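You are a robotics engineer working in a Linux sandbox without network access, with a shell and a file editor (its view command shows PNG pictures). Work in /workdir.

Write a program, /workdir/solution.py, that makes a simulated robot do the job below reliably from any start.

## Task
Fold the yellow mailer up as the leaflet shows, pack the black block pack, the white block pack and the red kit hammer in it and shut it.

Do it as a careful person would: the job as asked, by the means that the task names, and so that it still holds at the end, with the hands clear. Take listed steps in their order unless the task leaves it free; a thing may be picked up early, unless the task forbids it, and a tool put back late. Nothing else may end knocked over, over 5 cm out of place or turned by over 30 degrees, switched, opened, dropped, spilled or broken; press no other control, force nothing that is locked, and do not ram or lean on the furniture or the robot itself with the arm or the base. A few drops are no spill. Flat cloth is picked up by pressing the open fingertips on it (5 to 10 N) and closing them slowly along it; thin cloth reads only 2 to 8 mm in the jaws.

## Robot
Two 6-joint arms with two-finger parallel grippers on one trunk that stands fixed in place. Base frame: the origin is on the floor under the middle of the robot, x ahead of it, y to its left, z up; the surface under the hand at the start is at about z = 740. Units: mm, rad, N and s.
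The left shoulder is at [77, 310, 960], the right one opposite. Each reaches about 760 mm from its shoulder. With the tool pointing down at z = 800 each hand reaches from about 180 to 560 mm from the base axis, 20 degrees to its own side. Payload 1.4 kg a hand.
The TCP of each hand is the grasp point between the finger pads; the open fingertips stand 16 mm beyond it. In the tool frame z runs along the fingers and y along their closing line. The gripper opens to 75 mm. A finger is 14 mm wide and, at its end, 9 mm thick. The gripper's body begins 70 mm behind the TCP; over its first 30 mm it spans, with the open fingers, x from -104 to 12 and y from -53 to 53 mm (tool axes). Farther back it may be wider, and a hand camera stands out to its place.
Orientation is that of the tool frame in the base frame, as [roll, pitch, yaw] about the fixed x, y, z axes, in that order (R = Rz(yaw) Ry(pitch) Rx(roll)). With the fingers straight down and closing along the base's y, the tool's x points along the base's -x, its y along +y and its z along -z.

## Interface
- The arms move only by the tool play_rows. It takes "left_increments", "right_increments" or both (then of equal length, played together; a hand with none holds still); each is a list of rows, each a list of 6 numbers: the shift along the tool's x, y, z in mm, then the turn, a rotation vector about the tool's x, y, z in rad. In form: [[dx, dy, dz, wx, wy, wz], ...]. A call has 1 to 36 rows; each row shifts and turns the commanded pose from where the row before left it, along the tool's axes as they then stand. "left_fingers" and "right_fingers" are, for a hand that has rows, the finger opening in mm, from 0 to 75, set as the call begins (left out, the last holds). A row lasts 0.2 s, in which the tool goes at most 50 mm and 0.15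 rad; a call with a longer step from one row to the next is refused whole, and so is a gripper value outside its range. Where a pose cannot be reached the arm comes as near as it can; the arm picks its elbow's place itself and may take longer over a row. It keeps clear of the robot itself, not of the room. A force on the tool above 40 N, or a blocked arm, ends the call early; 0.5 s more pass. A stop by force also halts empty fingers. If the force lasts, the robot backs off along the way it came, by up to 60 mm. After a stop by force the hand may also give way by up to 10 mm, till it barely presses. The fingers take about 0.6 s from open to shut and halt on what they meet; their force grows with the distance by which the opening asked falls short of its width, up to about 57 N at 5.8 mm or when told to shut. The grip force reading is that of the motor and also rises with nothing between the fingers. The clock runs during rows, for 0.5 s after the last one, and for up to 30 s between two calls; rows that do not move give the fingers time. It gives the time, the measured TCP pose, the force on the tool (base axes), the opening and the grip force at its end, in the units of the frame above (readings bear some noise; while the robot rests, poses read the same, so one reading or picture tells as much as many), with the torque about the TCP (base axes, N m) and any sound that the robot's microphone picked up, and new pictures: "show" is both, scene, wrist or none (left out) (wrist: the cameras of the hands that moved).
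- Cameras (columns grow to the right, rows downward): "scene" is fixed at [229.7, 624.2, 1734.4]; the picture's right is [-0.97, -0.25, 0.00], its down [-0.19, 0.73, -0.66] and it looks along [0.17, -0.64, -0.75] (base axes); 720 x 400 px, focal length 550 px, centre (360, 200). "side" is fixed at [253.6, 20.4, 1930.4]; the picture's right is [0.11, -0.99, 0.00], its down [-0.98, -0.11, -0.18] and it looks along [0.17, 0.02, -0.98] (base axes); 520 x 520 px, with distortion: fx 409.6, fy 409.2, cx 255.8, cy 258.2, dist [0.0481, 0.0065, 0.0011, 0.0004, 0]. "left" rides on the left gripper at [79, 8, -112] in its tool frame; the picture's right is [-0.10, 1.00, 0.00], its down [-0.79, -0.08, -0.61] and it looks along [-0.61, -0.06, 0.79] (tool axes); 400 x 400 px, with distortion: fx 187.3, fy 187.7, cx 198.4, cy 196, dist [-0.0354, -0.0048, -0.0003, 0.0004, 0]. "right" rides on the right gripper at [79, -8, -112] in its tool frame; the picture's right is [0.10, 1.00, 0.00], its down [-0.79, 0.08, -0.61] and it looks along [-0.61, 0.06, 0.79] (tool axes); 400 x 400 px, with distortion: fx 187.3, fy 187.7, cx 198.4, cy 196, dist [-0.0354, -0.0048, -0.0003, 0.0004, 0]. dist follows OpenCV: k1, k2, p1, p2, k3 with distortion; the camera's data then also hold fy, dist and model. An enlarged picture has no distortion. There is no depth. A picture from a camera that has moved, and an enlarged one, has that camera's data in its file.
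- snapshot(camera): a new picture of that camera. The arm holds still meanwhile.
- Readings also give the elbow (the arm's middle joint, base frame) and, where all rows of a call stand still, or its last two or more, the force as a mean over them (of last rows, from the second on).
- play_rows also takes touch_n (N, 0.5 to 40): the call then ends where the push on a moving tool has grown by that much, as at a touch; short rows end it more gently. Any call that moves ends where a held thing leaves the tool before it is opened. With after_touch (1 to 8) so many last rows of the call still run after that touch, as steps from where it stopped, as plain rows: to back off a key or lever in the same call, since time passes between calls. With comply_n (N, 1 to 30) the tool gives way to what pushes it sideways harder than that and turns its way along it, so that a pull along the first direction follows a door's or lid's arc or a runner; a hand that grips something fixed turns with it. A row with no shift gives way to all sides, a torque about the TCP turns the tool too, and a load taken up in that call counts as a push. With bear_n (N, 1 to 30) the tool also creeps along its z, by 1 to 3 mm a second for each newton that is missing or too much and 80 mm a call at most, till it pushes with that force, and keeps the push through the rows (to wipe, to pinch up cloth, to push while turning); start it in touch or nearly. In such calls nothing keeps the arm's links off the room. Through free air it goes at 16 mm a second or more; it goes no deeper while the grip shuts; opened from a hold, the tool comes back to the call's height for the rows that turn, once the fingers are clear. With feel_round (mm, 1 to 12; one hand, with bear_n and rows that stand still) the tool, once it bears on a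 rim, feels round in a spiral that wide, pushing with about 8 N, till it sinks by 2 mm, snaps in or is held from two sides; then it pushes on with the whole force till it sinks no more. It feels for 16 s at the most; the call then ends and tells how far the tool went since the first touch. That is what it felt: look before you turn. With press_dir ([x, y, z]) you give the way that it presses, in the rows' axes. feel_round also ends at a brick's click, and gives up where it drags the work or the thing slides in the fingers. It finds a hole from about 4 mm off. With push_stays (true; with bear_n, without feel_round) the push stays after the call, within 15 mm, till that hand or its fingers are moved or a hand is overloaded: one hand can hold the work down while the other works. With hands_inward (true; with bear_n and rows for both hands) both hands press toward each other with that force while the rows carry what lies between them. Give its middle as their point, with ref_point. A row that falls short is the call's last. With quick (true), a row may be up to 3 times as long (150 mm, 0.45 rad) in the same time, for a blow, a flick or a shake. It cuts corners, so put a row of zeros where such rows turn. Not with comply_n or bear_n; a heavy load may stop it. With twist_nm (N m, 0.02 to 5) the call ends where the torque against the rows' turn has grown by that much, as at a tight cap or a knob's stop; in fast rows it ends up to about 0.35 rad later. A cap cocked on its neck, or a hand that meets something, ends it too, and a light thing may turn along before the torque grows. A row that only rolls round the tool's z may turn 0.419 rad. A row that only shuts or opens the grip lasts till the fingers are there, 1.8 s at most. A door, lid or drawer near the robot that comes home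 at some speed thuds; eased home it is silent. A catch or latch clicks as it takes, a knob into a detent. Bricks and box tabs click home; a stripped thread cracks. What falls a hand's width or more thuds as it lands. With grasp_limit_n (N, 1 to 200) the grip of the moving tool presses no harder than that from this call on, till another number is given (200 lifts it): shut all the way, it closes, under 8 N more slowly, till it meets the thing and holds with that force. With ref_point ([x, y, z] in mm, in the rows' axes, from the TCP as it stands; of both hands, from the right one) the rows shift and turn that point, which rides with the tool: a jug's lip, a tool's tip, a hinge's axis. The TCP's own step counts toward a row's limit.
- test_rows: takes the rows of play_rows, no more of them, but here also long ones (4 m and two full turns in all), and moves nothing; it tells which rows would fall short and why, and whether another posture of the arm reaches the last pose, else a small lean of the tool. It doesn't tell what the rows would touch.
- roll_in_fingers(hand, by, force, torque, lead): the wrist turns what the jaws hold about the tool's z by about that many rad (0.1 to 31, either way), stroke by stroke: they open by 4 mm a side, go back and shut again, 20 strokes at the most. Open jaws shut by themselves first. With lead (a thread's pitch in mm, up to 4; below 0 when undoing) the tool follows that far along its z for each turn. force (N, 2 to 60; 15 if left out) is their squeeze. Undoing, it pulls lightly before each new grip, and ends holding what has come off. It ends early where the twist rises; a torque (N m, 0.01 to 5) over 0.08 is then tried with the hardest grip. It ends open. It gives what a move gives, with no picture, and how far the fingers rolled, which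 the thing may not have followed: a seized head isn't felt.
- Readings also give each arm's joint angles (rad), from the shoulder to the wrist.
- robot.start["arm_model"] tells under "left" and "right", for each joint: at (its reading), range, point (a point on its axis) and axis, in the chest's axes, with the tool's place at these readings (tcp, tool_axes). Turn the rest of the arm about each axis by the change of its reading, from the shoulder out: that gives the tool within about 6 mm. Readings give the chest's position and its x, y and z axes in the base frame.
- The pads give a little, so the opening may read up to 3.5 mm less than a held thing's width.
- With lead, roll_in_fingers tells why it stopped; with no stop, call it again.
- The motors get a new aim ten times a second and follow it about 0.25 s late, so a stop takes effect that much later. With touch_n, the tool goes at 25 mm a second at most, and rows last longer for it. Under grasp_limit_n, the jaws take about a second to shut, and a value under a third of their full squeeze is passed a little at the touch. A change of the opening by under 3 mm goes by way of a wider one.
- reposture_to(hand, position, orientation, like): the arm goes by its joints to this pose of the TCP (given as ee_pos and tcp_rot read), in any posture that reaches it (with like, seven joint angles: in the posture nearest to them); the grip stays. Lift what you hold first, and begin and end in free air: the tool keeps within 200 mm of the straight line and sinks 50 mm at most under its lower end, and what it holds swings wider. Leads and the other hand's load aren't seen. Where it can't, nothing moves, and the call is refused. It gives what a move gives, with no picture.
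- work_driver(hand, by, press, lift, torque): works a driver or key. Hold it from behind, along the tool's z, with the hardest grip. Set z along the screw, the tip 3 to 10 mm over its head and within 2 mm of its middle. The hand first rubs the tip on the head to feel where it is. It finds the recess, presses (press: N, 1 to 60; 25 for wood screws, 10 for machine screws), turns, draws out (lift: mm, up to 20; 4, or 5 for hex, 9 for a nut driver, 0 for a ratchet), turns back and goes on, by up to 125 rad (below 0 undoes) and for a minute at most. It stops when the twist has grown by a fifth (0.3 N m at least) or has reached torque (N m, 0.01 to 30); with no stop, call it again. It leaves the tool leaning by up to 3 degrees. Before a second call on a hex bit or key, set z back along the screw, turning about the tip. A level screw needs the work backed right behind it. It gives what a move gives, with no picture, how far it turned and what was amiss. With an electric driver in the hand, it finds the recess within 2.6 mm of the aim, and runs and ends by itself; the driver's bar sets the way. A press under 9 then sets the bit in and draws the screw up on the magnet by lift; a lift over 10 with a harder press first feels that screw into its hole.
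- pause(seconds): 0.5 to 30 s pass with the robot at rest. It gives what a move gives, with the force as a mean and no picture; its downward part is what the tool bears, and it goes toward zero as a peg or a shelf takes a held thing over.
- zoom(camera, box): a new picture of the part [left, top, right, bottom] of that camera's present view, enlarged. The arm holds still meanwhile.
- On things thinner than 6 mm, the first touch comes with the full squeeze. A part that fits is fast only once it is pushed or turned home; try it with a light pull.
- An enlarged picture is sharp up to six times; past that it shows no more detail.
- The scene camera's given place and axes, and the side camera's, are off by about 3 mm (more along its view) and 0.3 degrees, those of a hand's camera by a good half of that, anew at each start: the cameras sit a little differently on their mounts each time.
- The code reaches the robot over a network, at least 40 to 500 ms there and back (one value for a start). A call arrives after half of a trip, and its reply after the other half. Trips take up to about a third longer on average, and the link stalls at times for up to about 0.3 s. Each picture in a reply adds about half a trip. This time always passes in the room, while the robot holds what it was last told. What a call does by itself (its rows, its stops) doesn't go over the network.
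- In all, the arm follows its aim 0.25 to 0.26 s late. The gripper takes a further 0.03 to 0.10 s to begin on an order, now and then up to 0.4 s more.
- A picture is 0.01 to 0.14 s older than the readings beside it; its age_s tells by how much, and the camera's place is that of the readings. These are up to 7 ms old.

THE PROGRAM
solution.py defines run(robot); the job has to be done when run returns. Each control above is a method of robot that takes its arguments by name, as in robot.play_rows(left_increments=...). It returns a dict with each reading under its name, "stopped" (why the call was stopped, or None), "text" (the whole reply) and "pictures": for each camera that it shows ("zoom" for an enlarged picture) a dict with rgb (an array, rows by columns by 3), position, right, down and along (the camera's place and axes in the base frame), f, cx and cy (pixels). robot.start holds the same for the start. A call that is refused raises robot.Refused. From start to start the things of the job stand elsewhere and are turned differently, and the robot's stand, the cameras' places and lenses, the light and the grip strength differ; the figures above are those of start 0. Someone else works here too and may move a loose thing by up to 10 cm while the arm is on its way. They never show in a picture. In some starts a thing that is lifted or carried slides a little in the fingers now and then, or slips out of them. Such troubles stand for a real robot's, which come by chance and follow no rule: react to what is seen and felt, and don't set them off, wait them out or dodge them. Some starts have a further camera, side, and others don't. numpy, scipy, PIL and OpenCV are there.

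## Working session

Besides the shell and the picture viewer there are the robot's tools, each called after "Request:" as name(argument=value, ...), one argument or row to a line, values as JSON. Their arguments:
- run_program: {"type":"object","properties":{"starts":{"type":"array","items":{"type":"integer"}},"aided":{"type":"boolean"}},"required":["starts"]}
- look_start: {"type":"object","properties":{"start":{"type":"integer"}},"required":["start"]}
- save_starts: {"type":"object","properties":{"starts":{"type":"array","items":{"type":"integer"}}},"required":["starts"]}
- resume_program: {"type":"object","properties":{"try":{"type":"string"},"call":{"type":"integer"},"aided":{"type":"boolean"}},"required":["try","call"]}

Start 0 reads:
time: 0.0
left_ee_pos: [350.8, 494.1, 952.8]
left_tcp_rot: [3.124, 0.002, -3.138]
left_wrist_force: [-0.5, -0.7, 1.3]
left_torque: [-0.01, 0.02, -0.03]
left_width: 75.0
left_gripper_force: 0.0
left_joint angles: [-0.52, 0.44, 0.0, 1.395, 1.297, 1.587, -0.515]
left_elbow: [175.6, 364.7, 1199.7]
right_ee_pos: [299.3, -148.9, 981.9]
right_tcp_rot: [3.138, -0.002, 3.14]
right_wrist_force: [0.5, -1.0, -0.4]
right_torque: [-0.01, 0.02, -0.03]
right_width: 75.1
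right_gripper_force: 0.0
right_joint angles: [0.489, 0.187, 0.0, 1.614, 1.342, 1.567, 0.489]
right_elbow: [119.9, -268.3, 1217.6]
chest position: [-0.1, -0.0, 960.0]
chest axes: [[1.0, 0.0, 0.0], [0.0, 1.0, 0.0], [0.0, 0.0, 1.0]]
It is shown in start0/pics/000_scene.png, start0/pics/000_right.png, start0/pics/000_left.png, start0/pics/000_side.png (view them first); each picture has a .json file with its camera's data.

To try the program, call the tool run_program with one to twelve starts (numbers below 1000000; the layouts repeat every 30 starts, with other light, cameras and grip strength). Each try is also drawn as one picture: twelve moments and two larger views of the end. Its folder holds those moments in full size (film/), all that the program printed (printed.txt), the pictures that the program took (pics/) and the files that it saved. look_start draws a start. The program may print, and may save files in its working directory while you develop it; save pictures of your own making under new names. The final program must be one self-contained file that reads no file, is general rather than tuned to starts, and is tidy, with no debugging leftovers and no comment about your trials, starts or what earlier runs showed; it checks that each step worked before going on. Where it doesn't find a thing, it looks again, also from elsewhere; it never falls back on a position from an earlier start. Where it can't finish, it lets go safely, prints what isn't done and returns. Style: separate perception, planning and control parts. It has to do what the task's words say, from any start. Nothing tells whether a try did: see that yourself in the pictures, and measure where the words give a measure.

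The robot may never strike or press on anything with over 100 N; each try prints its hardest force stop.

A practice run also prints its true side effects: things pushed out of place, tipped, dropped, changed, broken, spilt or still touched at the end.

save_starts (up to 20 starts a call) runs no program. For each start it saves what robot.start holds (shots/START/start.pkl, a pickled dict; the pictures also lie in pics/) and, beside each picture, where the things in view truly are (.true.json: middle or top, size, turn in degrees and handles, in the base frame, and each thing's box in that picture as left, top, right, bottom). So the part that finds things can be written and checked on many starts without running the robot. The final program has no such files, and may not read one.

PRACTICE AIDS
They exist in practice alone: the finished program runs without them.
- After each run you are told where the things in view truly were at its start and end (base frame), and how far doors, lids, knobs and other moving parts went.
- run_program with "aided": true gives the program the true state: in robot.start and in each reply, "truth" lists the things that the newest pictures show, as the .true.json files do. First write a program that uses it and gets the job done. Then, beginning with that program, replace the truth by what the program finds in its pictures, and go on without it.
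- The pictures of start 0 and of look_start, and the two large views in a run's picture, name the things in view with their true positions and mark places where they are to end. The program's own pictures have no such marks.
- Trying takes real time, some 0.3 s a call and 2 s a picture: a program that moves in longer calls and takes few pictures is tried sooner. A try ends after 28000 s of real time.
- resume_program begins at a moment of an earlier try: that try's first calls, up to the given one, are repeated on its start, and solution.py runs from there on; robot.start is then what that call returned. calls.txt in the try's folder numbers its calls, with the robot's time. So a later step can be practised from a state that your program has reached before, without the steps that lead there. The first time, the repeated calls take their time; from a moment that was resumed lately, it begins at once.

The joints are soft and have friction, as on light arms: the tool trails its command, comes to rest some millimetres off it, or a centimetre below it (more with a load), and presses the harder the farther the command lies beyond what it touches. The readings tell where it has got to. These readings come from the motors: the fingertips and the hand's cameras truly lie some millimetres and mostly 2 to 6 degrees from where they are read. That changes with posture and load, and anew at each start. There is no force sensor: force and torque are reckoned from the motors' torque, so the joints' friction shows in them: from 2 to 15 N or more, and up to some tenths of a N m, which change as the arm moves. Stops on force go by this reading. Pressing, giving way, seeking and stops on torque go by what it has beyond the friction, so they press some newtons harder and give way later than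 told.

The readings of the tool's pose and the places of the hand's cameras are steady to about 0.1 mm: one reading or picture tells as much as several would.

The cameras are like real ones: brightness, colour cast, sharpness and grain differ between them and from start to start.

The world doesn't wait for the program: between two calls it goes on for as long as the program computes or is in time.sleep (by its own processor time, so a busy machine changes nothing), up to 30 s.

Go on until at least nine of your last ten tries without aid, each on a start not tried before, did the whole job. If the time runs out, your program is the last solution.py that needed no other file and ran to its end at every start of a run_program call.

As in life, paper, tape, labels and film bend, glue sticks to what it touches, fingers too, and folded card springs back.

```bash
cd /workdir; ls -laR . | head -60; for f in start0/pics/*.json; do echo $f; cat $f; echo; done; nproc; free -g; python3 -V; pip list 2>/dev/null
```

```text
.:
total 16
drwxr-xr-x  4 agent agent 4096 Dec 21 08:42 .
drwxr-xr-x 22 root  root  4096 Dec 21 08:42 ..
drwxr-xr-x  2 agent agent 4096 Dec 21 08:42 pics
drwxr-xr-x  3 agent agent 4096 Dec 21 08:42 start0

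./pics:
total 8
drwxr-xr-x 2 agent agent 4096 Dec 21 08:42 .
drwxr-xr-x 4 agent agent 4096 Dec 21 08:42 ..

./start0:
total 12
drwxr-xr-x 3 agent agent 4096 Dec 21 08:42 .
drwxr-xr-x 4 agent agent 4096 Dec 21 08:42 ..
drwxr-xr-x 2 agent agent 4096 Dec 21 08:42 pics

./start0/pics:
total 1248
drwxr-xr-x 2 agent agent   4096 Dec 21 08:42 .
drwxr-xr-x 3 agent agent   4096 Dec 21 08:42 ..
-rw-r--r-- 1 agent agent    277 Jan  1  1970 000_left.json
-rw-r--r-- 1 agent agent 226148 Jan  1  1970 000_left.png
-rw-r--r-- 1 agent agent    276 Jan  1  1970 000_right.json
-rw-r--r-- 1 agent agent 234453 Jan  1  1970 000_right.png
-rw-r--r-- 1 agent agent    197 Jan  1  1970 000_scene.json
-rw-r--r-- 1 agent agent 390373 Jan  1  1970 000_scene.png
-rw-r--r-- 1 agent agent    271 Jan  1  1970 000_side.json
-rw-r--r-- 1 agent agent 389875 Jan  1  1970 000_side.png
start0/pics/000_left.json
{"position": [270.6, 499.8, 1066.5], "right": [0.0952, 0.9953, 0.0187], "down": [0.7866, -0.0866, 0.6114], "along": [0.6101, -0.0434, -0.7911], "f": 187.3, "cx": 198.4, "cy": 196.0, "fy": 187.7, "dist": [-0.0354, -0.0048, -0.0003, 0.0004, 0], "model": "radial", "age_s": 0.045}
start0/pics/000_right.json
{"position": [221.6, -156.0, 1094.2], "right": [-0.0949, 0.9955, 0.0047], "down": [0.7884, 0.0723, 0.6109], "along": [0.6078, 0.0617, -0.7917], "f": 187.3, "cx": 198.4, "cy": 196.0, "fy": 187.7, "dist": [-0.0354, -0.0048, -0.0003, 0.0004, 0], "model": "radial", "age_s": 0.05}
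start0/pics/000_scene.json
{"position": [229.7, 624.2, 1734.4], "right": [-0.9676, -0.2527, 0.0], "down": [-0.1894, 0.7253, -0.6619], "along": [0.1672, -0.6404, -0.7496], "f": 549.5, "cx": 360.0, "cy": 200.0, "age_s": 0.033}
start0/pics/000_side.json
{"position": [253.6, 20.4, 1930.4], "right": [0.1068, -0.9943, 0.0], "down": [-0.9788, -0.1051, -0.1755], "along": [0.1745, 0.0187, -0.9845], "f": 409.6, "cx": 255.8, "cy": 258.2, "fy": 409.2, "dist": [0.0481, 0.0065, 0.0011, 0.0004, 0], "model": "radial", "age_s": 0.03}
2
               total        used        free      shared  buff/cache   available
Mem:               3           0           3           0           0           3
Swap:              0           0           0
Python 3.13.15
```

View /workdir/start0/pics/000_scene.png

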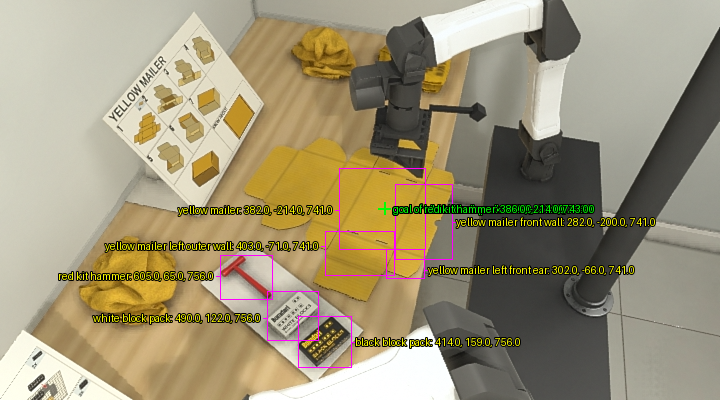

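View /workdir/start0/pics/000_side.png

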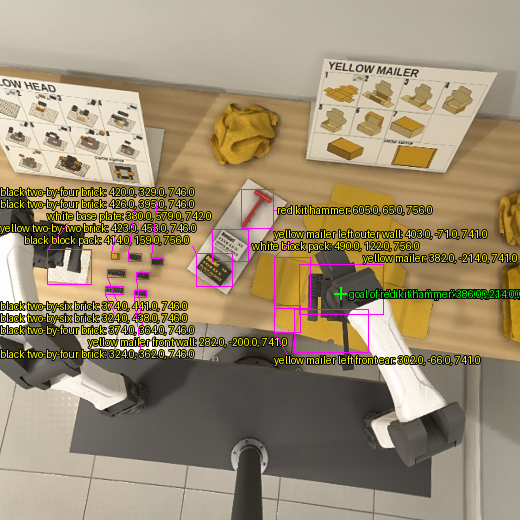

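View /workdir/start0/pics/000_left.png

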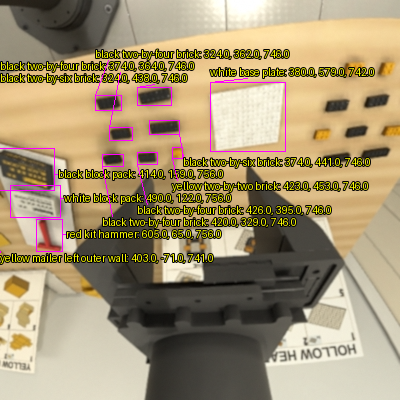

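View /workdir/start0/pics/000_right.png

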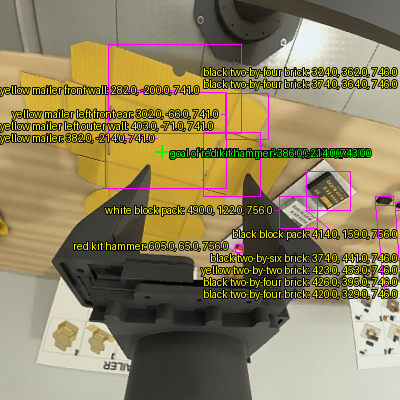

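Request:
save_starts(
  starts=[0,1,2,3,4,5,6,7,8,9,10,11,12,13,14,15,16,17,18,19],
)

```text
shots/0: start.pkl, pics/000_scene.true.json, pics/000_right.true.json, pics/000_left.true.json, pics/000_side.true.json
shots/1: start.pkl, pics/000_scene.true.json, pics/000_right.true.json, pics/000_left.true.json, pics/000_side.true.json
shots/2: start.pkl, pics/000_scene.true.json, pics/000_right.true.json, pics/000_left.true.json, pics/000_side.true.json
shots/3: start.pkl, pics/000_scene.true.json, pics/000_right.true.json, pics/000_left.true.json, pics/000_side.true.json
shots/4: start.pkl, pics/000_scene.true.json, pics/000_right.true.json, pics/000_left.true.json, pics/000_side.true.json
shots/5: start.pkl, pics/000_scene.true.json, pics/000_right.true.json, pics/000_left.true.json, pics/000_side.true.json
shots/6: start.pkl, pics/000_scene.true.json, pics/000_right.true.json, pics/000_left.true.json, pics/000_side.true.json
shots/7: start.pkl, pics/000_scene.true.json, pics/000_right.true.json, pics/000_left.true.json, pics/000_side.true.json
shots/8: start.pkl, pics/000_scene.true.json, pics/000_right.true.json, pics/000_left.true.json, pics/000_side.true.json
shots/9: start.pkl, pics/000_scene.true.json, pics/000_right.true.json, pics/000_left.true.json, pics/000_side.true.json
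shots/10: start.pkl, pics/000_scene.true.json, pics/000_right.true.json, pics/000_left.true.json, pics/000_side.true.json
shots/11: start.pkl, pics/000_scene.true.json, pics/000_right.true.json, pics/000_left.true.json, pics/000_side.true.json
shots/12: start.pkl, pics/000_scene.true.json, pics/000_right.true.json, pics/000_left.true.json, pics/000_side.true.json
shots/13: start.pkl, pics/000_scene.true.json, pics/000_right.true.json, pics/000_left.true.json, pics/000_side.true.json
shots/14: start.pkl, pics/000_scene.true.json, pics/000_right.true.json, pics/000_left.true.json, pics/000_side.true.json
shots/15: start.pkl, pics/000_scene.true.json, pics/000_right.true.json, pics/000_left.true.json, pics/000_side.true.json
shots/16: start.pkl, pics/000_scene.true.json, pics/000_right.true.json, pics/000_left.true.json, pics/000_side.true.json
shots/17: start.pkl, pics/000_scene.true.json, pics/000_right.true.json, pics/000_left.true.json, pics/000_side.true.json
shots/18: start.pkl, pics/000_scene.true.json, pics/000_right.true.json, pics/000_left.true.json, pics/000_side.true.json
shots/19: start.pkl, pics/000_scene.true.json, pics/000_right.true.json, pics/000_left.true.json, pics/000_side.true.json
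```

```bash
cd /workdir; cat > solution.py <<'E'
def run(robot):
    print({k:(v if k!='pictures' else list(v)) for k,v in robot.start.items()})
    print([m for m in dir(robot)])
    r=robot.zoom(camera='side', box=[300,45,500,185]); print(r['text'])
    r=robot.zoom(camera='side', box=[310,65,400,135])
    r=robot.zoom(camera='side', box=[400,70,490,140])
    r=robot.zoom(camera='side', box=[300,100,390,170])
    r=robot.zoom(camera='side', box=[380,110,470,180])
    r=robot.zoom(camera='scene', box=[90,0,290,210])
    r=robot.zoom(camera='scene', box=[230,120,470,320])
    r=robot.zoom(camera='scene', box=[190,240,380,390])
    print({k:(v if k!='pictures' else {c:{a:(b if a!='rgb' else b.shape) for a,b in p.items()} for c,p in v.items()}) for k,v in r.items()})
E
python3 -c "import cv2,scipy,numpy;print(cv2.__version__,scipy.__version__,numpy.__version__)"; python3 -c "import matplotlib; print(matplotlib.__version__)"; python3 -c "import mujoco"
```

```text
4.12.0 1.16.1 2.3.5Traceback (most recent call last):
  File "<string>", line 1, in <module>
    import matplotlib; print(matplotlib.__version__)
    ^^^^^^^^^^^^^^^^^
ModuleNotFoundError: No module named 'matplotlib'
```

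Request:
run_program(
  starts=[0],
  aided=true,
)

```text
start 0: the program ran to its end; ended at 1 s after 8 calls; force stops 0; side effects: none; picture: runs/002_start0/film.png
truly, at the start (base frame, mm): yellow mailer middle [382.0, -214.0, 741.0], turned -98.0 degrees; black block pack middle [414.0, 159.0, 756.0], turned -121.0 degrees; yellow mailer inside top [386.0, -214.0, 743.0], turned -98.0 degrees; white block pack middle [490.0, 122.0, 756.0], turned -118.0 degrees; red kit hammer middle [605.0, 65.0, 756.0], turned -26.0 degrees; black two-by-six brick middle [374.0, 441.0, 746.0], turned -91.0 degrees; black two-by-six brick middle [324.0, 438.0, 746.0], turned 92.0 degrees; yellow two-by-two brick middle [423.0, 453.0, 746.0], turned 95.0 degrees; white base plate middle [380.0, 579.0, 742.0], turned -88.0 degrees; black two-by-four brick middle [426.0, 395.0, 746.0], turned 86.0 degrees; yellow mailer front wall middle [282.0, -200.0, 741.0], turned to 0.0 degrees (shut 90.0, open 0.0); black two-by-four brick middle [374.0, 364.0, 746.0], turned 88.0 degrees; black two-by-four brick middle [324.0, 362.0, 746.0], turned -90.0 degrees; yellow mailer left front ear middle [302.0, -66.0, 741.0], turned to -0.0 degrees (shut 90.0, open 0.0); yellow mailer left outer wall middle [403.0, -71.0, 741.0], turned to 0.0 degrees (shut 90.0, open 0.0); black two-by-four brick middle [420.0, 329.0, 746.0], turned -88.0 degrees
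truly, at the end (base frame, mm): yellow mailer middle [382.0, -214.0, 741.0], turned -98.0 degrees; black block pack middle [414.0, 159.0, 756.0], turned -121.0 degrees; yellow mailer inside top [386.0, -214.0, 743.0], turned -98.0 degrees; white block pack middle [490.0, 122.0, 756.0], turned -118.0 degrees; red kit hammer middle [605.0, 65.0, 756.0], turned -26.0 degrees; black two-by-six brick middle [374.0, 441.0, 746.0], turned -91.0 degrees; black two-by-six brick middle [324.0, 438.0, 746.0], turned 92.0 degrees; yellow two-by-two brick middle [423.0, 453.0, 746.0], turned 95.0 degrees; white base plate middle [380.0, 579.0, 742.0], turned -88.0 degrees; black two-by-four brick middle [426.0, 395.0, 746.0], turned 86.0 degrees; yellow mailer front wall middle [282.0, -200.0, 741.0], turned to 0.0 degrees (shut 90.0, open 0.0); black two-by-four brick middle [374.0, 364.0, 746.0], turned 88.0 degrees; black two-by-four brick middle [324.0, 362.0, 746.0], turned -90.0 degrees; yellow mailer left front ear middle [302.0, -66.0, 741.0], turned to -0.0 degrees (shut 90.0, open 0.0); yellow mailer left outer wall middle [403.0, -71.0, 741.0], turned to 0.0 degrees (shut 90.0, open 0.0); black two-by-four brick middle [420.0, 329.0, 746.0], turned -88.0 degrees
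truly, parts that move: yellow mailer front wall turns from 90 (shut) to 0 (open) degrees: 0 at the start, 0 to 0 on the way, 0 at the end; yellow mailer left front ear turns from 90 (shut) to 0 (open) degrees: -0 at the start, -0 to -0 on the way, -0 at the end; yellow mailer left outer wall turns from 90 (shut) to 0 (open) degrees: 0 at the start, 0 to 0 on the way, 0 at the end
]}, {'name': 'yellow mailer inside', 'top': [386.0, -214.0, 743.0], 'size': [172.0, 106.0], 'yaw': -98.0}, {'name': 'white block pack', 'centre': [490.0, 122.0, 756.0], 'size': [88.0, 54.0, 17.0], 'yaw': -118.0, 'tilt': 0, 'foot_top_z': [748.0, 765.0]}, {'name': 'red kit hammer', 'centre': [605.0, 65.0, 756.0], 'size': [120.0, 58.0, 16.0], 'yaw': -26.0, 'tilt': 1, 'foot_top_z': [747.0, 764.0]}, {'name': 'black two-by-six brick', 'centre': [374.0, 441.0, 746.0], 'size': [48.0, 16.0, 11.0], 'yaw': -91.0, 'tilt': 0, 'foot_top_z': [740.0, 751.0]}, {'name': 'black two-by-six brick', 'centre': [324.0, 438.0, 746.0], 'size': [48.0, 16.0, 11.0], 'yaw': 92.0, 'tilt': 0, 'foot_top_z': [740.0, 751.0]}, {'name': 'yellow two-by-two brick', 'centre': [423.0, 453.0, 746.0], 'size': [16.0, 16.0, 11.0], 'yaw': 95.0, 'tilt': 0, 'foot_top_z': [740.0, 751.0]}, {'name': 'white base plate', 'centre': [380.0, 579.0, 742.0], 'size': [112.0, 96.0, 5.0], 'yaw': -88.0, 'tilt': 0, 'foot_top_z': [740.0, 745.0]}, {'name': 'black two-by-four brick', 'centre': [426.0, 395.0, 746.0], 'size': [32.0, 16.0, 11.0], 'yaw': 86.0, 'tilt': 0, 'foot_top_z': [740.0, 751.0]}, {'name': 'yellow mailer front wall', 'centre': [282.0, -200.0, 741.0], 'moves': 'turns', 'axis': [0.14, 0.99, 0.0], 'pivot': [317.0, -204.0, 741.0], 'now': 0.0, 'shut_open': [90.0, 0.0]}, {'name': 'black two-by-four brick', 'centre': [374.0, 364.0, 746.0], 'size': [32.0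, 16.0, 11.0], 'yaw': 88.0, 'tilt': 0, 'foot_top_z': [740.0, 751.0]}, {'name': 'black two-by-four brick', 'centre': [324.0, 362.0, 746.0], 'size': [32.0, 16.0, 11.0], 'yaw': -90.0, 'tilt': 0, 'foot_top_z': [740.0, 751.0]}, {'name': 'yellow mailer left front ear', 'centre': [302.0, -66.0, 741.0], 'handles': [[309.0, -42.0, 741.0]], 'moves': 'turns', 'axis': [0.99, -0.14, 0.0], 'pivot': [295.0, -96.0, 741.0], 'now': -0.0, 'shut_open': [90.0, 0.0]}, {'name': 'yellow mailer left outer wall', 'centre': [403.0, -71.0, 741.0], 'moves': 'turns', 'axis': [0.99, -0.14, 0.0], 'pivot': [398.0, -107.0, 741.0], 'now': 0.0, 'shut_open': [90.0, 0.0]}, {'name': 'black two-by-four brick', 'centre': [420.0, 329.0, 746.0], 'size': [32.0, 16.0, 11.0], 'yaw': -88.0, 'tilt': 0, 'foot_top_z': [740.0, 751.0]}], 'pictures': {'zoom': {'position': array([ 229.7,  624.2, 1734.4]), 'right': array([-0.9676, -0.2527,  0.    ]), 'down': array([-0.1894,  0.7253, -0.6619]), 'along': array([ 0.1672, -0.6404, -0.7496]), 'f': 1465.3, 'cx': 560.0, 'cy': -106.7, 'age_s': 0.035, 'rgb': (400, 720, 3)}}}
```

```bash
cd /workdir; ls -R runs | head -60; cat runs/002_start0/printed.txt | cut -c1-6000; cat runs/002_start0/calls.txt
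```

```text
runs:
002_start0

runs/002_start0:
calls.txt
film
film.png
pics
printed.txt
solution.py

runs/002_start0/film:
00_0s.png
01_0s.png
02_0s.png
03_0s.png
04_0s.png
05_0s.png
06_1s.png
07_1s.png
08_1s.png
09_1s.png
10_1s.png
11_1s.png

runs/002_start0/pics:
000_left.json
000_left.png
000_right.json
000_right.png
000_scene.json
000_scene.png
000_side.json
000_side.png
001_zoom.json
001_zoom.png
002_zoom.json
002_zoom.png
003_zoom.json
003_zoom.png
004_zoom.json
004_zoom.png
005_zoom.json
005_zoom.png
006_zoom.json
006_zoom.png
007_zoom.json
007_zoom.png
008_zoom.json
008_zoom.png
{'stopped': None, 'text': 'time: 0.0\nleft_ee_pos: [350.8, 494.1, 952.8]\nleft_tcp_rot: [3.124, 0.002, -3.138]\nleft_wrist_force: [-0.5, -0.7, 1.3]\nleft_torque: [-0.01, 0.02, -0.03]\nleft_width: 75.0\nleft_gripper_force: 0.0\nleft_joint angles: [-0.52, 0.44, 0.0, 1.395, 1.297, 1.587, -0.515]\nleft_elbow: [175.6, 364.7, 1199.7]\nright_ee_pos: [299.3, -148.9, 981.9]\nright_tcp_rot: [3.138, -0.002, 3.14]\nright_wrist_force: [0.5, -1.0, -0.4]\nright_torque: [-0.01, 0.02, -0.03]\nright_width: 75.1\nright_gripper_force: 0.0\nright_joint angles: [0.489, 0.187, 0.0, 1.614, 1.342, 1.567, 0.489]\nright_elbow: [119.9, -268.3, 1217.6]\nchest position: [-0.1, -0.0, 960.0]\nchest axes: [[1.0, 0.0, 0.0], [0.0, 1.0, 0.0], [0.0, 0.0, 1.0]]', 'time': 0.0, 'left_ee_pos': [350.8, 494.1, 952.8], 'left_tcp_rot': [3.124, 0.002, -3.138], 'left_wrist_force': [-0.5, -0.7, 1.3], 'left_torque': [-0.01, 0.02, -0.03], 'left_width': 75.0, 'left_gripper_force': 0.0, 'left_joint angles': [-0.52, 0.44, 0.0, 1.395, 1.297, 1.587, -0.515], 'left_elbow': [175.6, 364.7, 1199.7], 'right_ee_pos': [299.3, -148.9, 981.9], 'right_tcp_rot': [3.138, -0.002, 3.14], 'right_wrist_force': [0.5, -1.0, -0.4], 'right_torque': [-0.01, 0.02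, -0.03], 'right_width': 75.1, 'right_gripper_force': 0.0, 'right_joint angles': [0.489, 0.187, 0.0, 1.614, 1.342, 1.567, 0.489], 'right_elbow': [119.9, -268.3, 1217.6], 'chest position': [-0.1, -0.0, 960.0], 'chest axes': [[1.0, 0.0, 0.0], [0.0, 1.0, 0.0], [0.0, 0.0, 1.0]], 'truth': [{'name': 'yellow mailer', 'centre': [382.0, -214.0, 741.0], 'size': [216.0, 133.0, 3.0], 'yaw': -98.0, 'tilt': 0, 'foot_top_z': [740.0, 743.0]}, {'name': 'black block pack', 'centre': [414.0, 159.0, 756.0], 'size': [88.0, 54.0, 17.0], 'yaw': -121.0, 'tilt': 0, 'foot_top_z': [748.0, 765.0]}, {'name': 'yellow mailer inside', 'top': [386.0, -214.0, 743.0], 'size': [172.0, 106.0], 'yaw': -98.0}, {'name': 'white block pack', 'centre': [490.0, 122.0, 756.0], 'size': [88.0, 54.0, 17.0], 'yaw': -118.0, 'tilt': 0, 'foot_top_z': [748.0, 765.0]}, {'name': 'red kit hammer', 'centre': [605.0, 65.0, 756.0], 'size': [120.0, 58.0, 16.0], 'yaw': -26.0, 'tilt': 1, 'foot_top_z': [747.0, 764.0]}, {'name': 'black two-by-six brick', 'centre': [374.0, 441.0, 746.0], 'size': [48.0, 16.0, 11.0], 'yaw': -91.0, 'tilt': 0, 'foot_top_z': [740.0, 751.0]}, {'name': 'black two-by-six brick', 'centre': [324.0, 438.0, 746.0], 'size': [48.0, 16.0, 11.0], 'yaw': 92.0, 'tilt': 0, 'foot_top_z': [740.0, 751.0]}, {'name': 'yellow two-by-two brick', 'centre': [423.0, 453.0, 746.0], 'size': [16.0, 16.0, 11.0], 'yaw': 95.0, 'tilt': 0, 'foot_top_z': [740.0, 751.0]}, {'name': 'white base plate', 'centre': [380.0, 579.0, 742.0], 'size': [112.0, 96.0, 5.0], 'yaw': -88.0, 'tilt': 0, 'foot_top_z': [740.0, 745.0]}, {'name': 'black two-by-four brick', 'centre': [426.0, 395.0, 746.0], 'size': [32.0, 16.0, 11.0], 'yaw': 86.0, 'tilt': 0, 'foot_top_z': [740.0, 751.0]}, {'name': 'yellow mailer front wall', 'centre': [282.0, -200.0, 741.0], 'moves':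 'turns', 'axis': [0.14, 0.99, 0.0], 'pivot': [317.0, -204.0, 741.0], 'now': 0.0, 'shut_open': [90.0, 0.0]}, {'name': 'black two-by-four brick', 'centre': [374.0, 364.0, 746.0], 'size': [32.0, 16.0, 11.0], 'yaw': 88.0, 'tilt': 0, 'foot_top_z': [740.0, 751.0]}, {'name': 'black two-by-four brick', 'centre': [324.0, 362.0, 746.0], 'size': [32.0, 16.0, 11.0], 'yaw': -90.0, 'tilt': 0, 'foot_top_z': [740.0, 751.0]}, {'name': 'yellow mailer left front ear', 'centre': [302.0, -66.0, 741.0], 'handles': [[309.0, -42.0, 741.0]], 'moves': 'turns', 'axis': [0.99, -0.14, 0.0], 'pivot': [295.0, -96.0, 741.0], 'now': -0.0, 'shut_open': [90.0, 0.0]}, {'name': 'yellow mailer left outer wall', 'centre': [403.0, -71.0, 741.0], 'moves': 'turns', 'axis': [0.99, -0.14, 0.0], 'pivot': [398.0, -107.0, 741.0], 'now': 0.0, 'shut_open': [90.0, 0.0]}, {'name': 'black two-by-four brick', 'centre': [420.0, 329.0, 746.0], 'size': [32.0, 16.0, 11.0], 'yaw': -88.0, 'tilt': 0, 'foot_top_z': [740.0, 751.0]}], 'pictures': ['scene', 'right', 'left', 'side'], 'arm_model': {'left': {'at': [-0.51941, 0.43982, 0.0, 1.39434, 1.29748, 1.58563, -0.51557], 'range': [[-2.58309, 3.01942], [-1.53589, 2.05949], [0.0, 0.0], [0.03491, 3.05433], [-1.53589, 1.53589], [0.03491, 3.10669], [-2.05949, 2.05949]], 'point': [[60.0, 300.0, -40.9], [77.4, 309.9, 0.0], [77.4, 309.9, 0.0], [175.0, 365.7, 238.9], [393.9, 490.9, 233.0], [428.8, 510.9, 159.4], [394.5, 491.9, 123.7]], 'axis': [[0.0, 0.0, -1.0], [-0.4964, 0.8681, 0.0], [0.0, 0.0, 0.0], [-0.4964, 0.8681, 0.0], [-0.4964, 0.8681, 0.0], [0.868, 0.4964, 0.0099], [-0.0012, -0.0178, 0.9998]], 'slides': [False, False, False, False, False, False, False], 'tcp': [350.7, 494.1, -7.3], 'tool_axes': [[-1.0, -0.004, -0.0013], [-0.004, 0.9998, 0.0178], [0.0012, 0.0178, -0.9998]]}, 'right':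 {'at': [0.48799, 0.18605, 0.0, 1.61373, 1.34129, 1.56678, 0.48887], 'range': [[-2.58309, 3.01942], [-1.53589, 2.05949], [0.0, 0.0], [0.03491, 3.05433], [-1.53589, 1.53589], [0.03491, 3.10669], [-2.05949, 2.05949]], 'point': [[60.0, -300.0, -40.9], [77.7, -290.6, 0.0], [77.7, -290.6, 0.0], [120.8, -267.7, 259.4], [343.6, -149.5, 262.2], [378.5, -131.0, 188.3], [343.6, -149.3, 152.9]], 'axis': [[0.0, 0.0, 1.0], [-0.4688, 0.8833, 0.0], [0.0, 0.0, 0.0], [-0.4688, 0.8833, 0.0], [-0.4688, 0.8833, 0.0], [-0.8833, -0.4688, -0.0004], [-0.0015, 0.0038, -1.0]], 'slides': [False, False, False, False, False, False, False], 'tcp': [299.4, -148.8, 22.0], 'tool_axes': [[-1.0, 0.0009, 0.0015], [0.0009, 1.0, 0.0038], [-0.0015, 0.0038, -1.0]]}}}
['Refused', '__class__', '__delattr__', '__dict__', '__dir__', '__doc__', '__eq__', '__firstlineno__', '__format__', '__ge__', '__getattr__', '__getattribute__', '__getstate__', '__gt__', '__hash__', '__init__', '__init_subclass__', '__le__', '__lt__', '__module__', '__ne__', '__new__', '__reduce__', '__reduce_ex__', '__repr__', '__setattr__', '__sizeof__', '__static_attributes__', '__str__', '__subclasshook__', '__weakref__', '_answer', '_n', 'start']
2.65 times; it has an f, cx and cy of its own
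{'stopped': None, 'text': '2.67 times; it has an f, cx and cy of its own', '2.67 times; it has an f, cx and cy of its own': '', 'truth': [{'name': 'yellow mailer', 'centre': [382.0, -214.0, 741.0], 'size': [216.0, 133.0, 3.0], 'yaw': -98.0, 'tilt': 0, 'foot_top_z': [740.0, 743.0]}, {'name': 'black block pack', 'centre': [414.0, 159.0, 756.0], 'size': [88.0, 54.0, 17.0], 'yaw': -121.0, 'tilt': 0, 'foot_top_z': [748.0, 765.0]}, {'name': 'yellow mailer inside', 'top': [386.0, -214.0, 743.0], 'size': [172.0, 106.0], 'yaw': -98.0}, {'name': 'white block pack', 'centre': [490.0, 122.0, 756.0], 'size': [88.0, 54.0, 17.0], 'yaw': -118.0, 'tilt': 0, 'foot_top_z': [748.0, 765.0]}, {'name': 'red kit hammer', 'centre': [605.0, 65.0, 756.0], 'size': [120.0, 58.0, 16.0], 'yaw': -26.0, 'tilt': 1, 'foot_top_z': [747.0, 764.0]}, {'name': 'black two-by-six brick', 'centre': [374.0, 441.0, 746.0], 'size': [48.0, 16.0, 11.0], 'yaw': -91.0, 'tilt': 0, 'foot_top_z': [740.0, 751.0]}, {'name': 'black two-by-six brick', 'centre': [324.0, 438.0, 746.0], 'size': [48.0, 16.0, 11.0], 'yaw': 92.0, 'tilt': 0, 'foot_top_z': [740.0, 751.0]}, {'name': 'yellow two-by-two brick', 'centre': [423.0, 453.0, 746.0], 'size': [16.0, 16.0, 11.0], 'yaw': 95.0, 'tilt': 0, 'foot_top_z': [740.0, 751.0]}, {'name': 'white base plate', 'centre': [380.0, 579.0, 742.0], 'size': [112.0, 96.0, 5.0], 'yaw': -88.0, 'tilt': 0, 'foot_top_z': [740.0, 745.0]}, {'name': 'black two-by-four brick', 'centre': [426.0, 395.0, 746.0], 'size': [32.0, 16.0, 11.0], 'yaw': 86.0, 'tilt': 0, 'foot_top_z': [740.0, 751.0]}, {'name': 'yellow mailer front wall', 'centre': [282.0, -200.0, 741.0], 'moves': 'turns', 'axis': [0.14, 0.99, 0.0], 'pivot': [317.0, -204.0, 741.0], 'now': 0.0, 'shut_open': [90.0, 0.0]}, {'name': 'black two-by-four brick',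 'centre': [374.0, 364.0, 746.0], 'size': [32.0, 16.0, 11.0], 'yaw': 88.0, 'tilt': 0, 'foot_top_z': [740.0, 751.0]}, {'name': 'black two-by-four brick', 'centre': [324.0, 362.0, 746.0], 'size': [32.0, 16.0, 11.0], 'yaw': -90.0, 'tilt': 0, 'foot_top_z': [740.0, 751.0]}, {'name': 'yellow mailer left front ear', 'centre': [302.0, -66.0, 741.0], 'handles': [[309.0, -42.0, 741.0]], 'moves': 'turns', 'axis': [0.99, -0.14, 0.0], 'pivot': [295.0, -96.0, 741.0], 'now': -0.0, 'shut_open': [90.0, 0.0]}, {'name': 'yellow mailer left outer wall', 'centre': [403.0, -71.0, 741.0], 'moves': 'turns', 'axis': [0.99, -0.14, 0.0], 'pivot': [398.0, -107.0, 741.0], 'now': 0.0, 'shut_open': [90.0, 0.0]}, {'name': 'black two-by-four brick', 'centre': [420.0, 329.0, 746.0], 'size': [32.0, 16.0, 11.0], 'yaw': -88.0, 'tilt': 0, 'foot_top_z': [740.0, 751.0]}], 'pictures': {'zoom': {'position': array([ 229.7,  624.2, 1734.4]), 'right': array([-0.9676, -0.2527,  0.    ]), 'down': array([-0.1894,  0.7253, -0.6619]), 'along': array([ 0.1672, -0.6404, -0.7496]), 'f': 1465.3, 'cx': 560.0, 'cy': -106.7, 'age_s': 0.035, 'rgb': (400, 720, 3)}}}
1 0.1 s zoom
2 0.3 s zoom
3 0.4 s zoom
4 0.6 s zoom
5 0.8 s zoom
6 1.0 s zoom
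7 1.2 s zoom
8 1.3 s zoom
```

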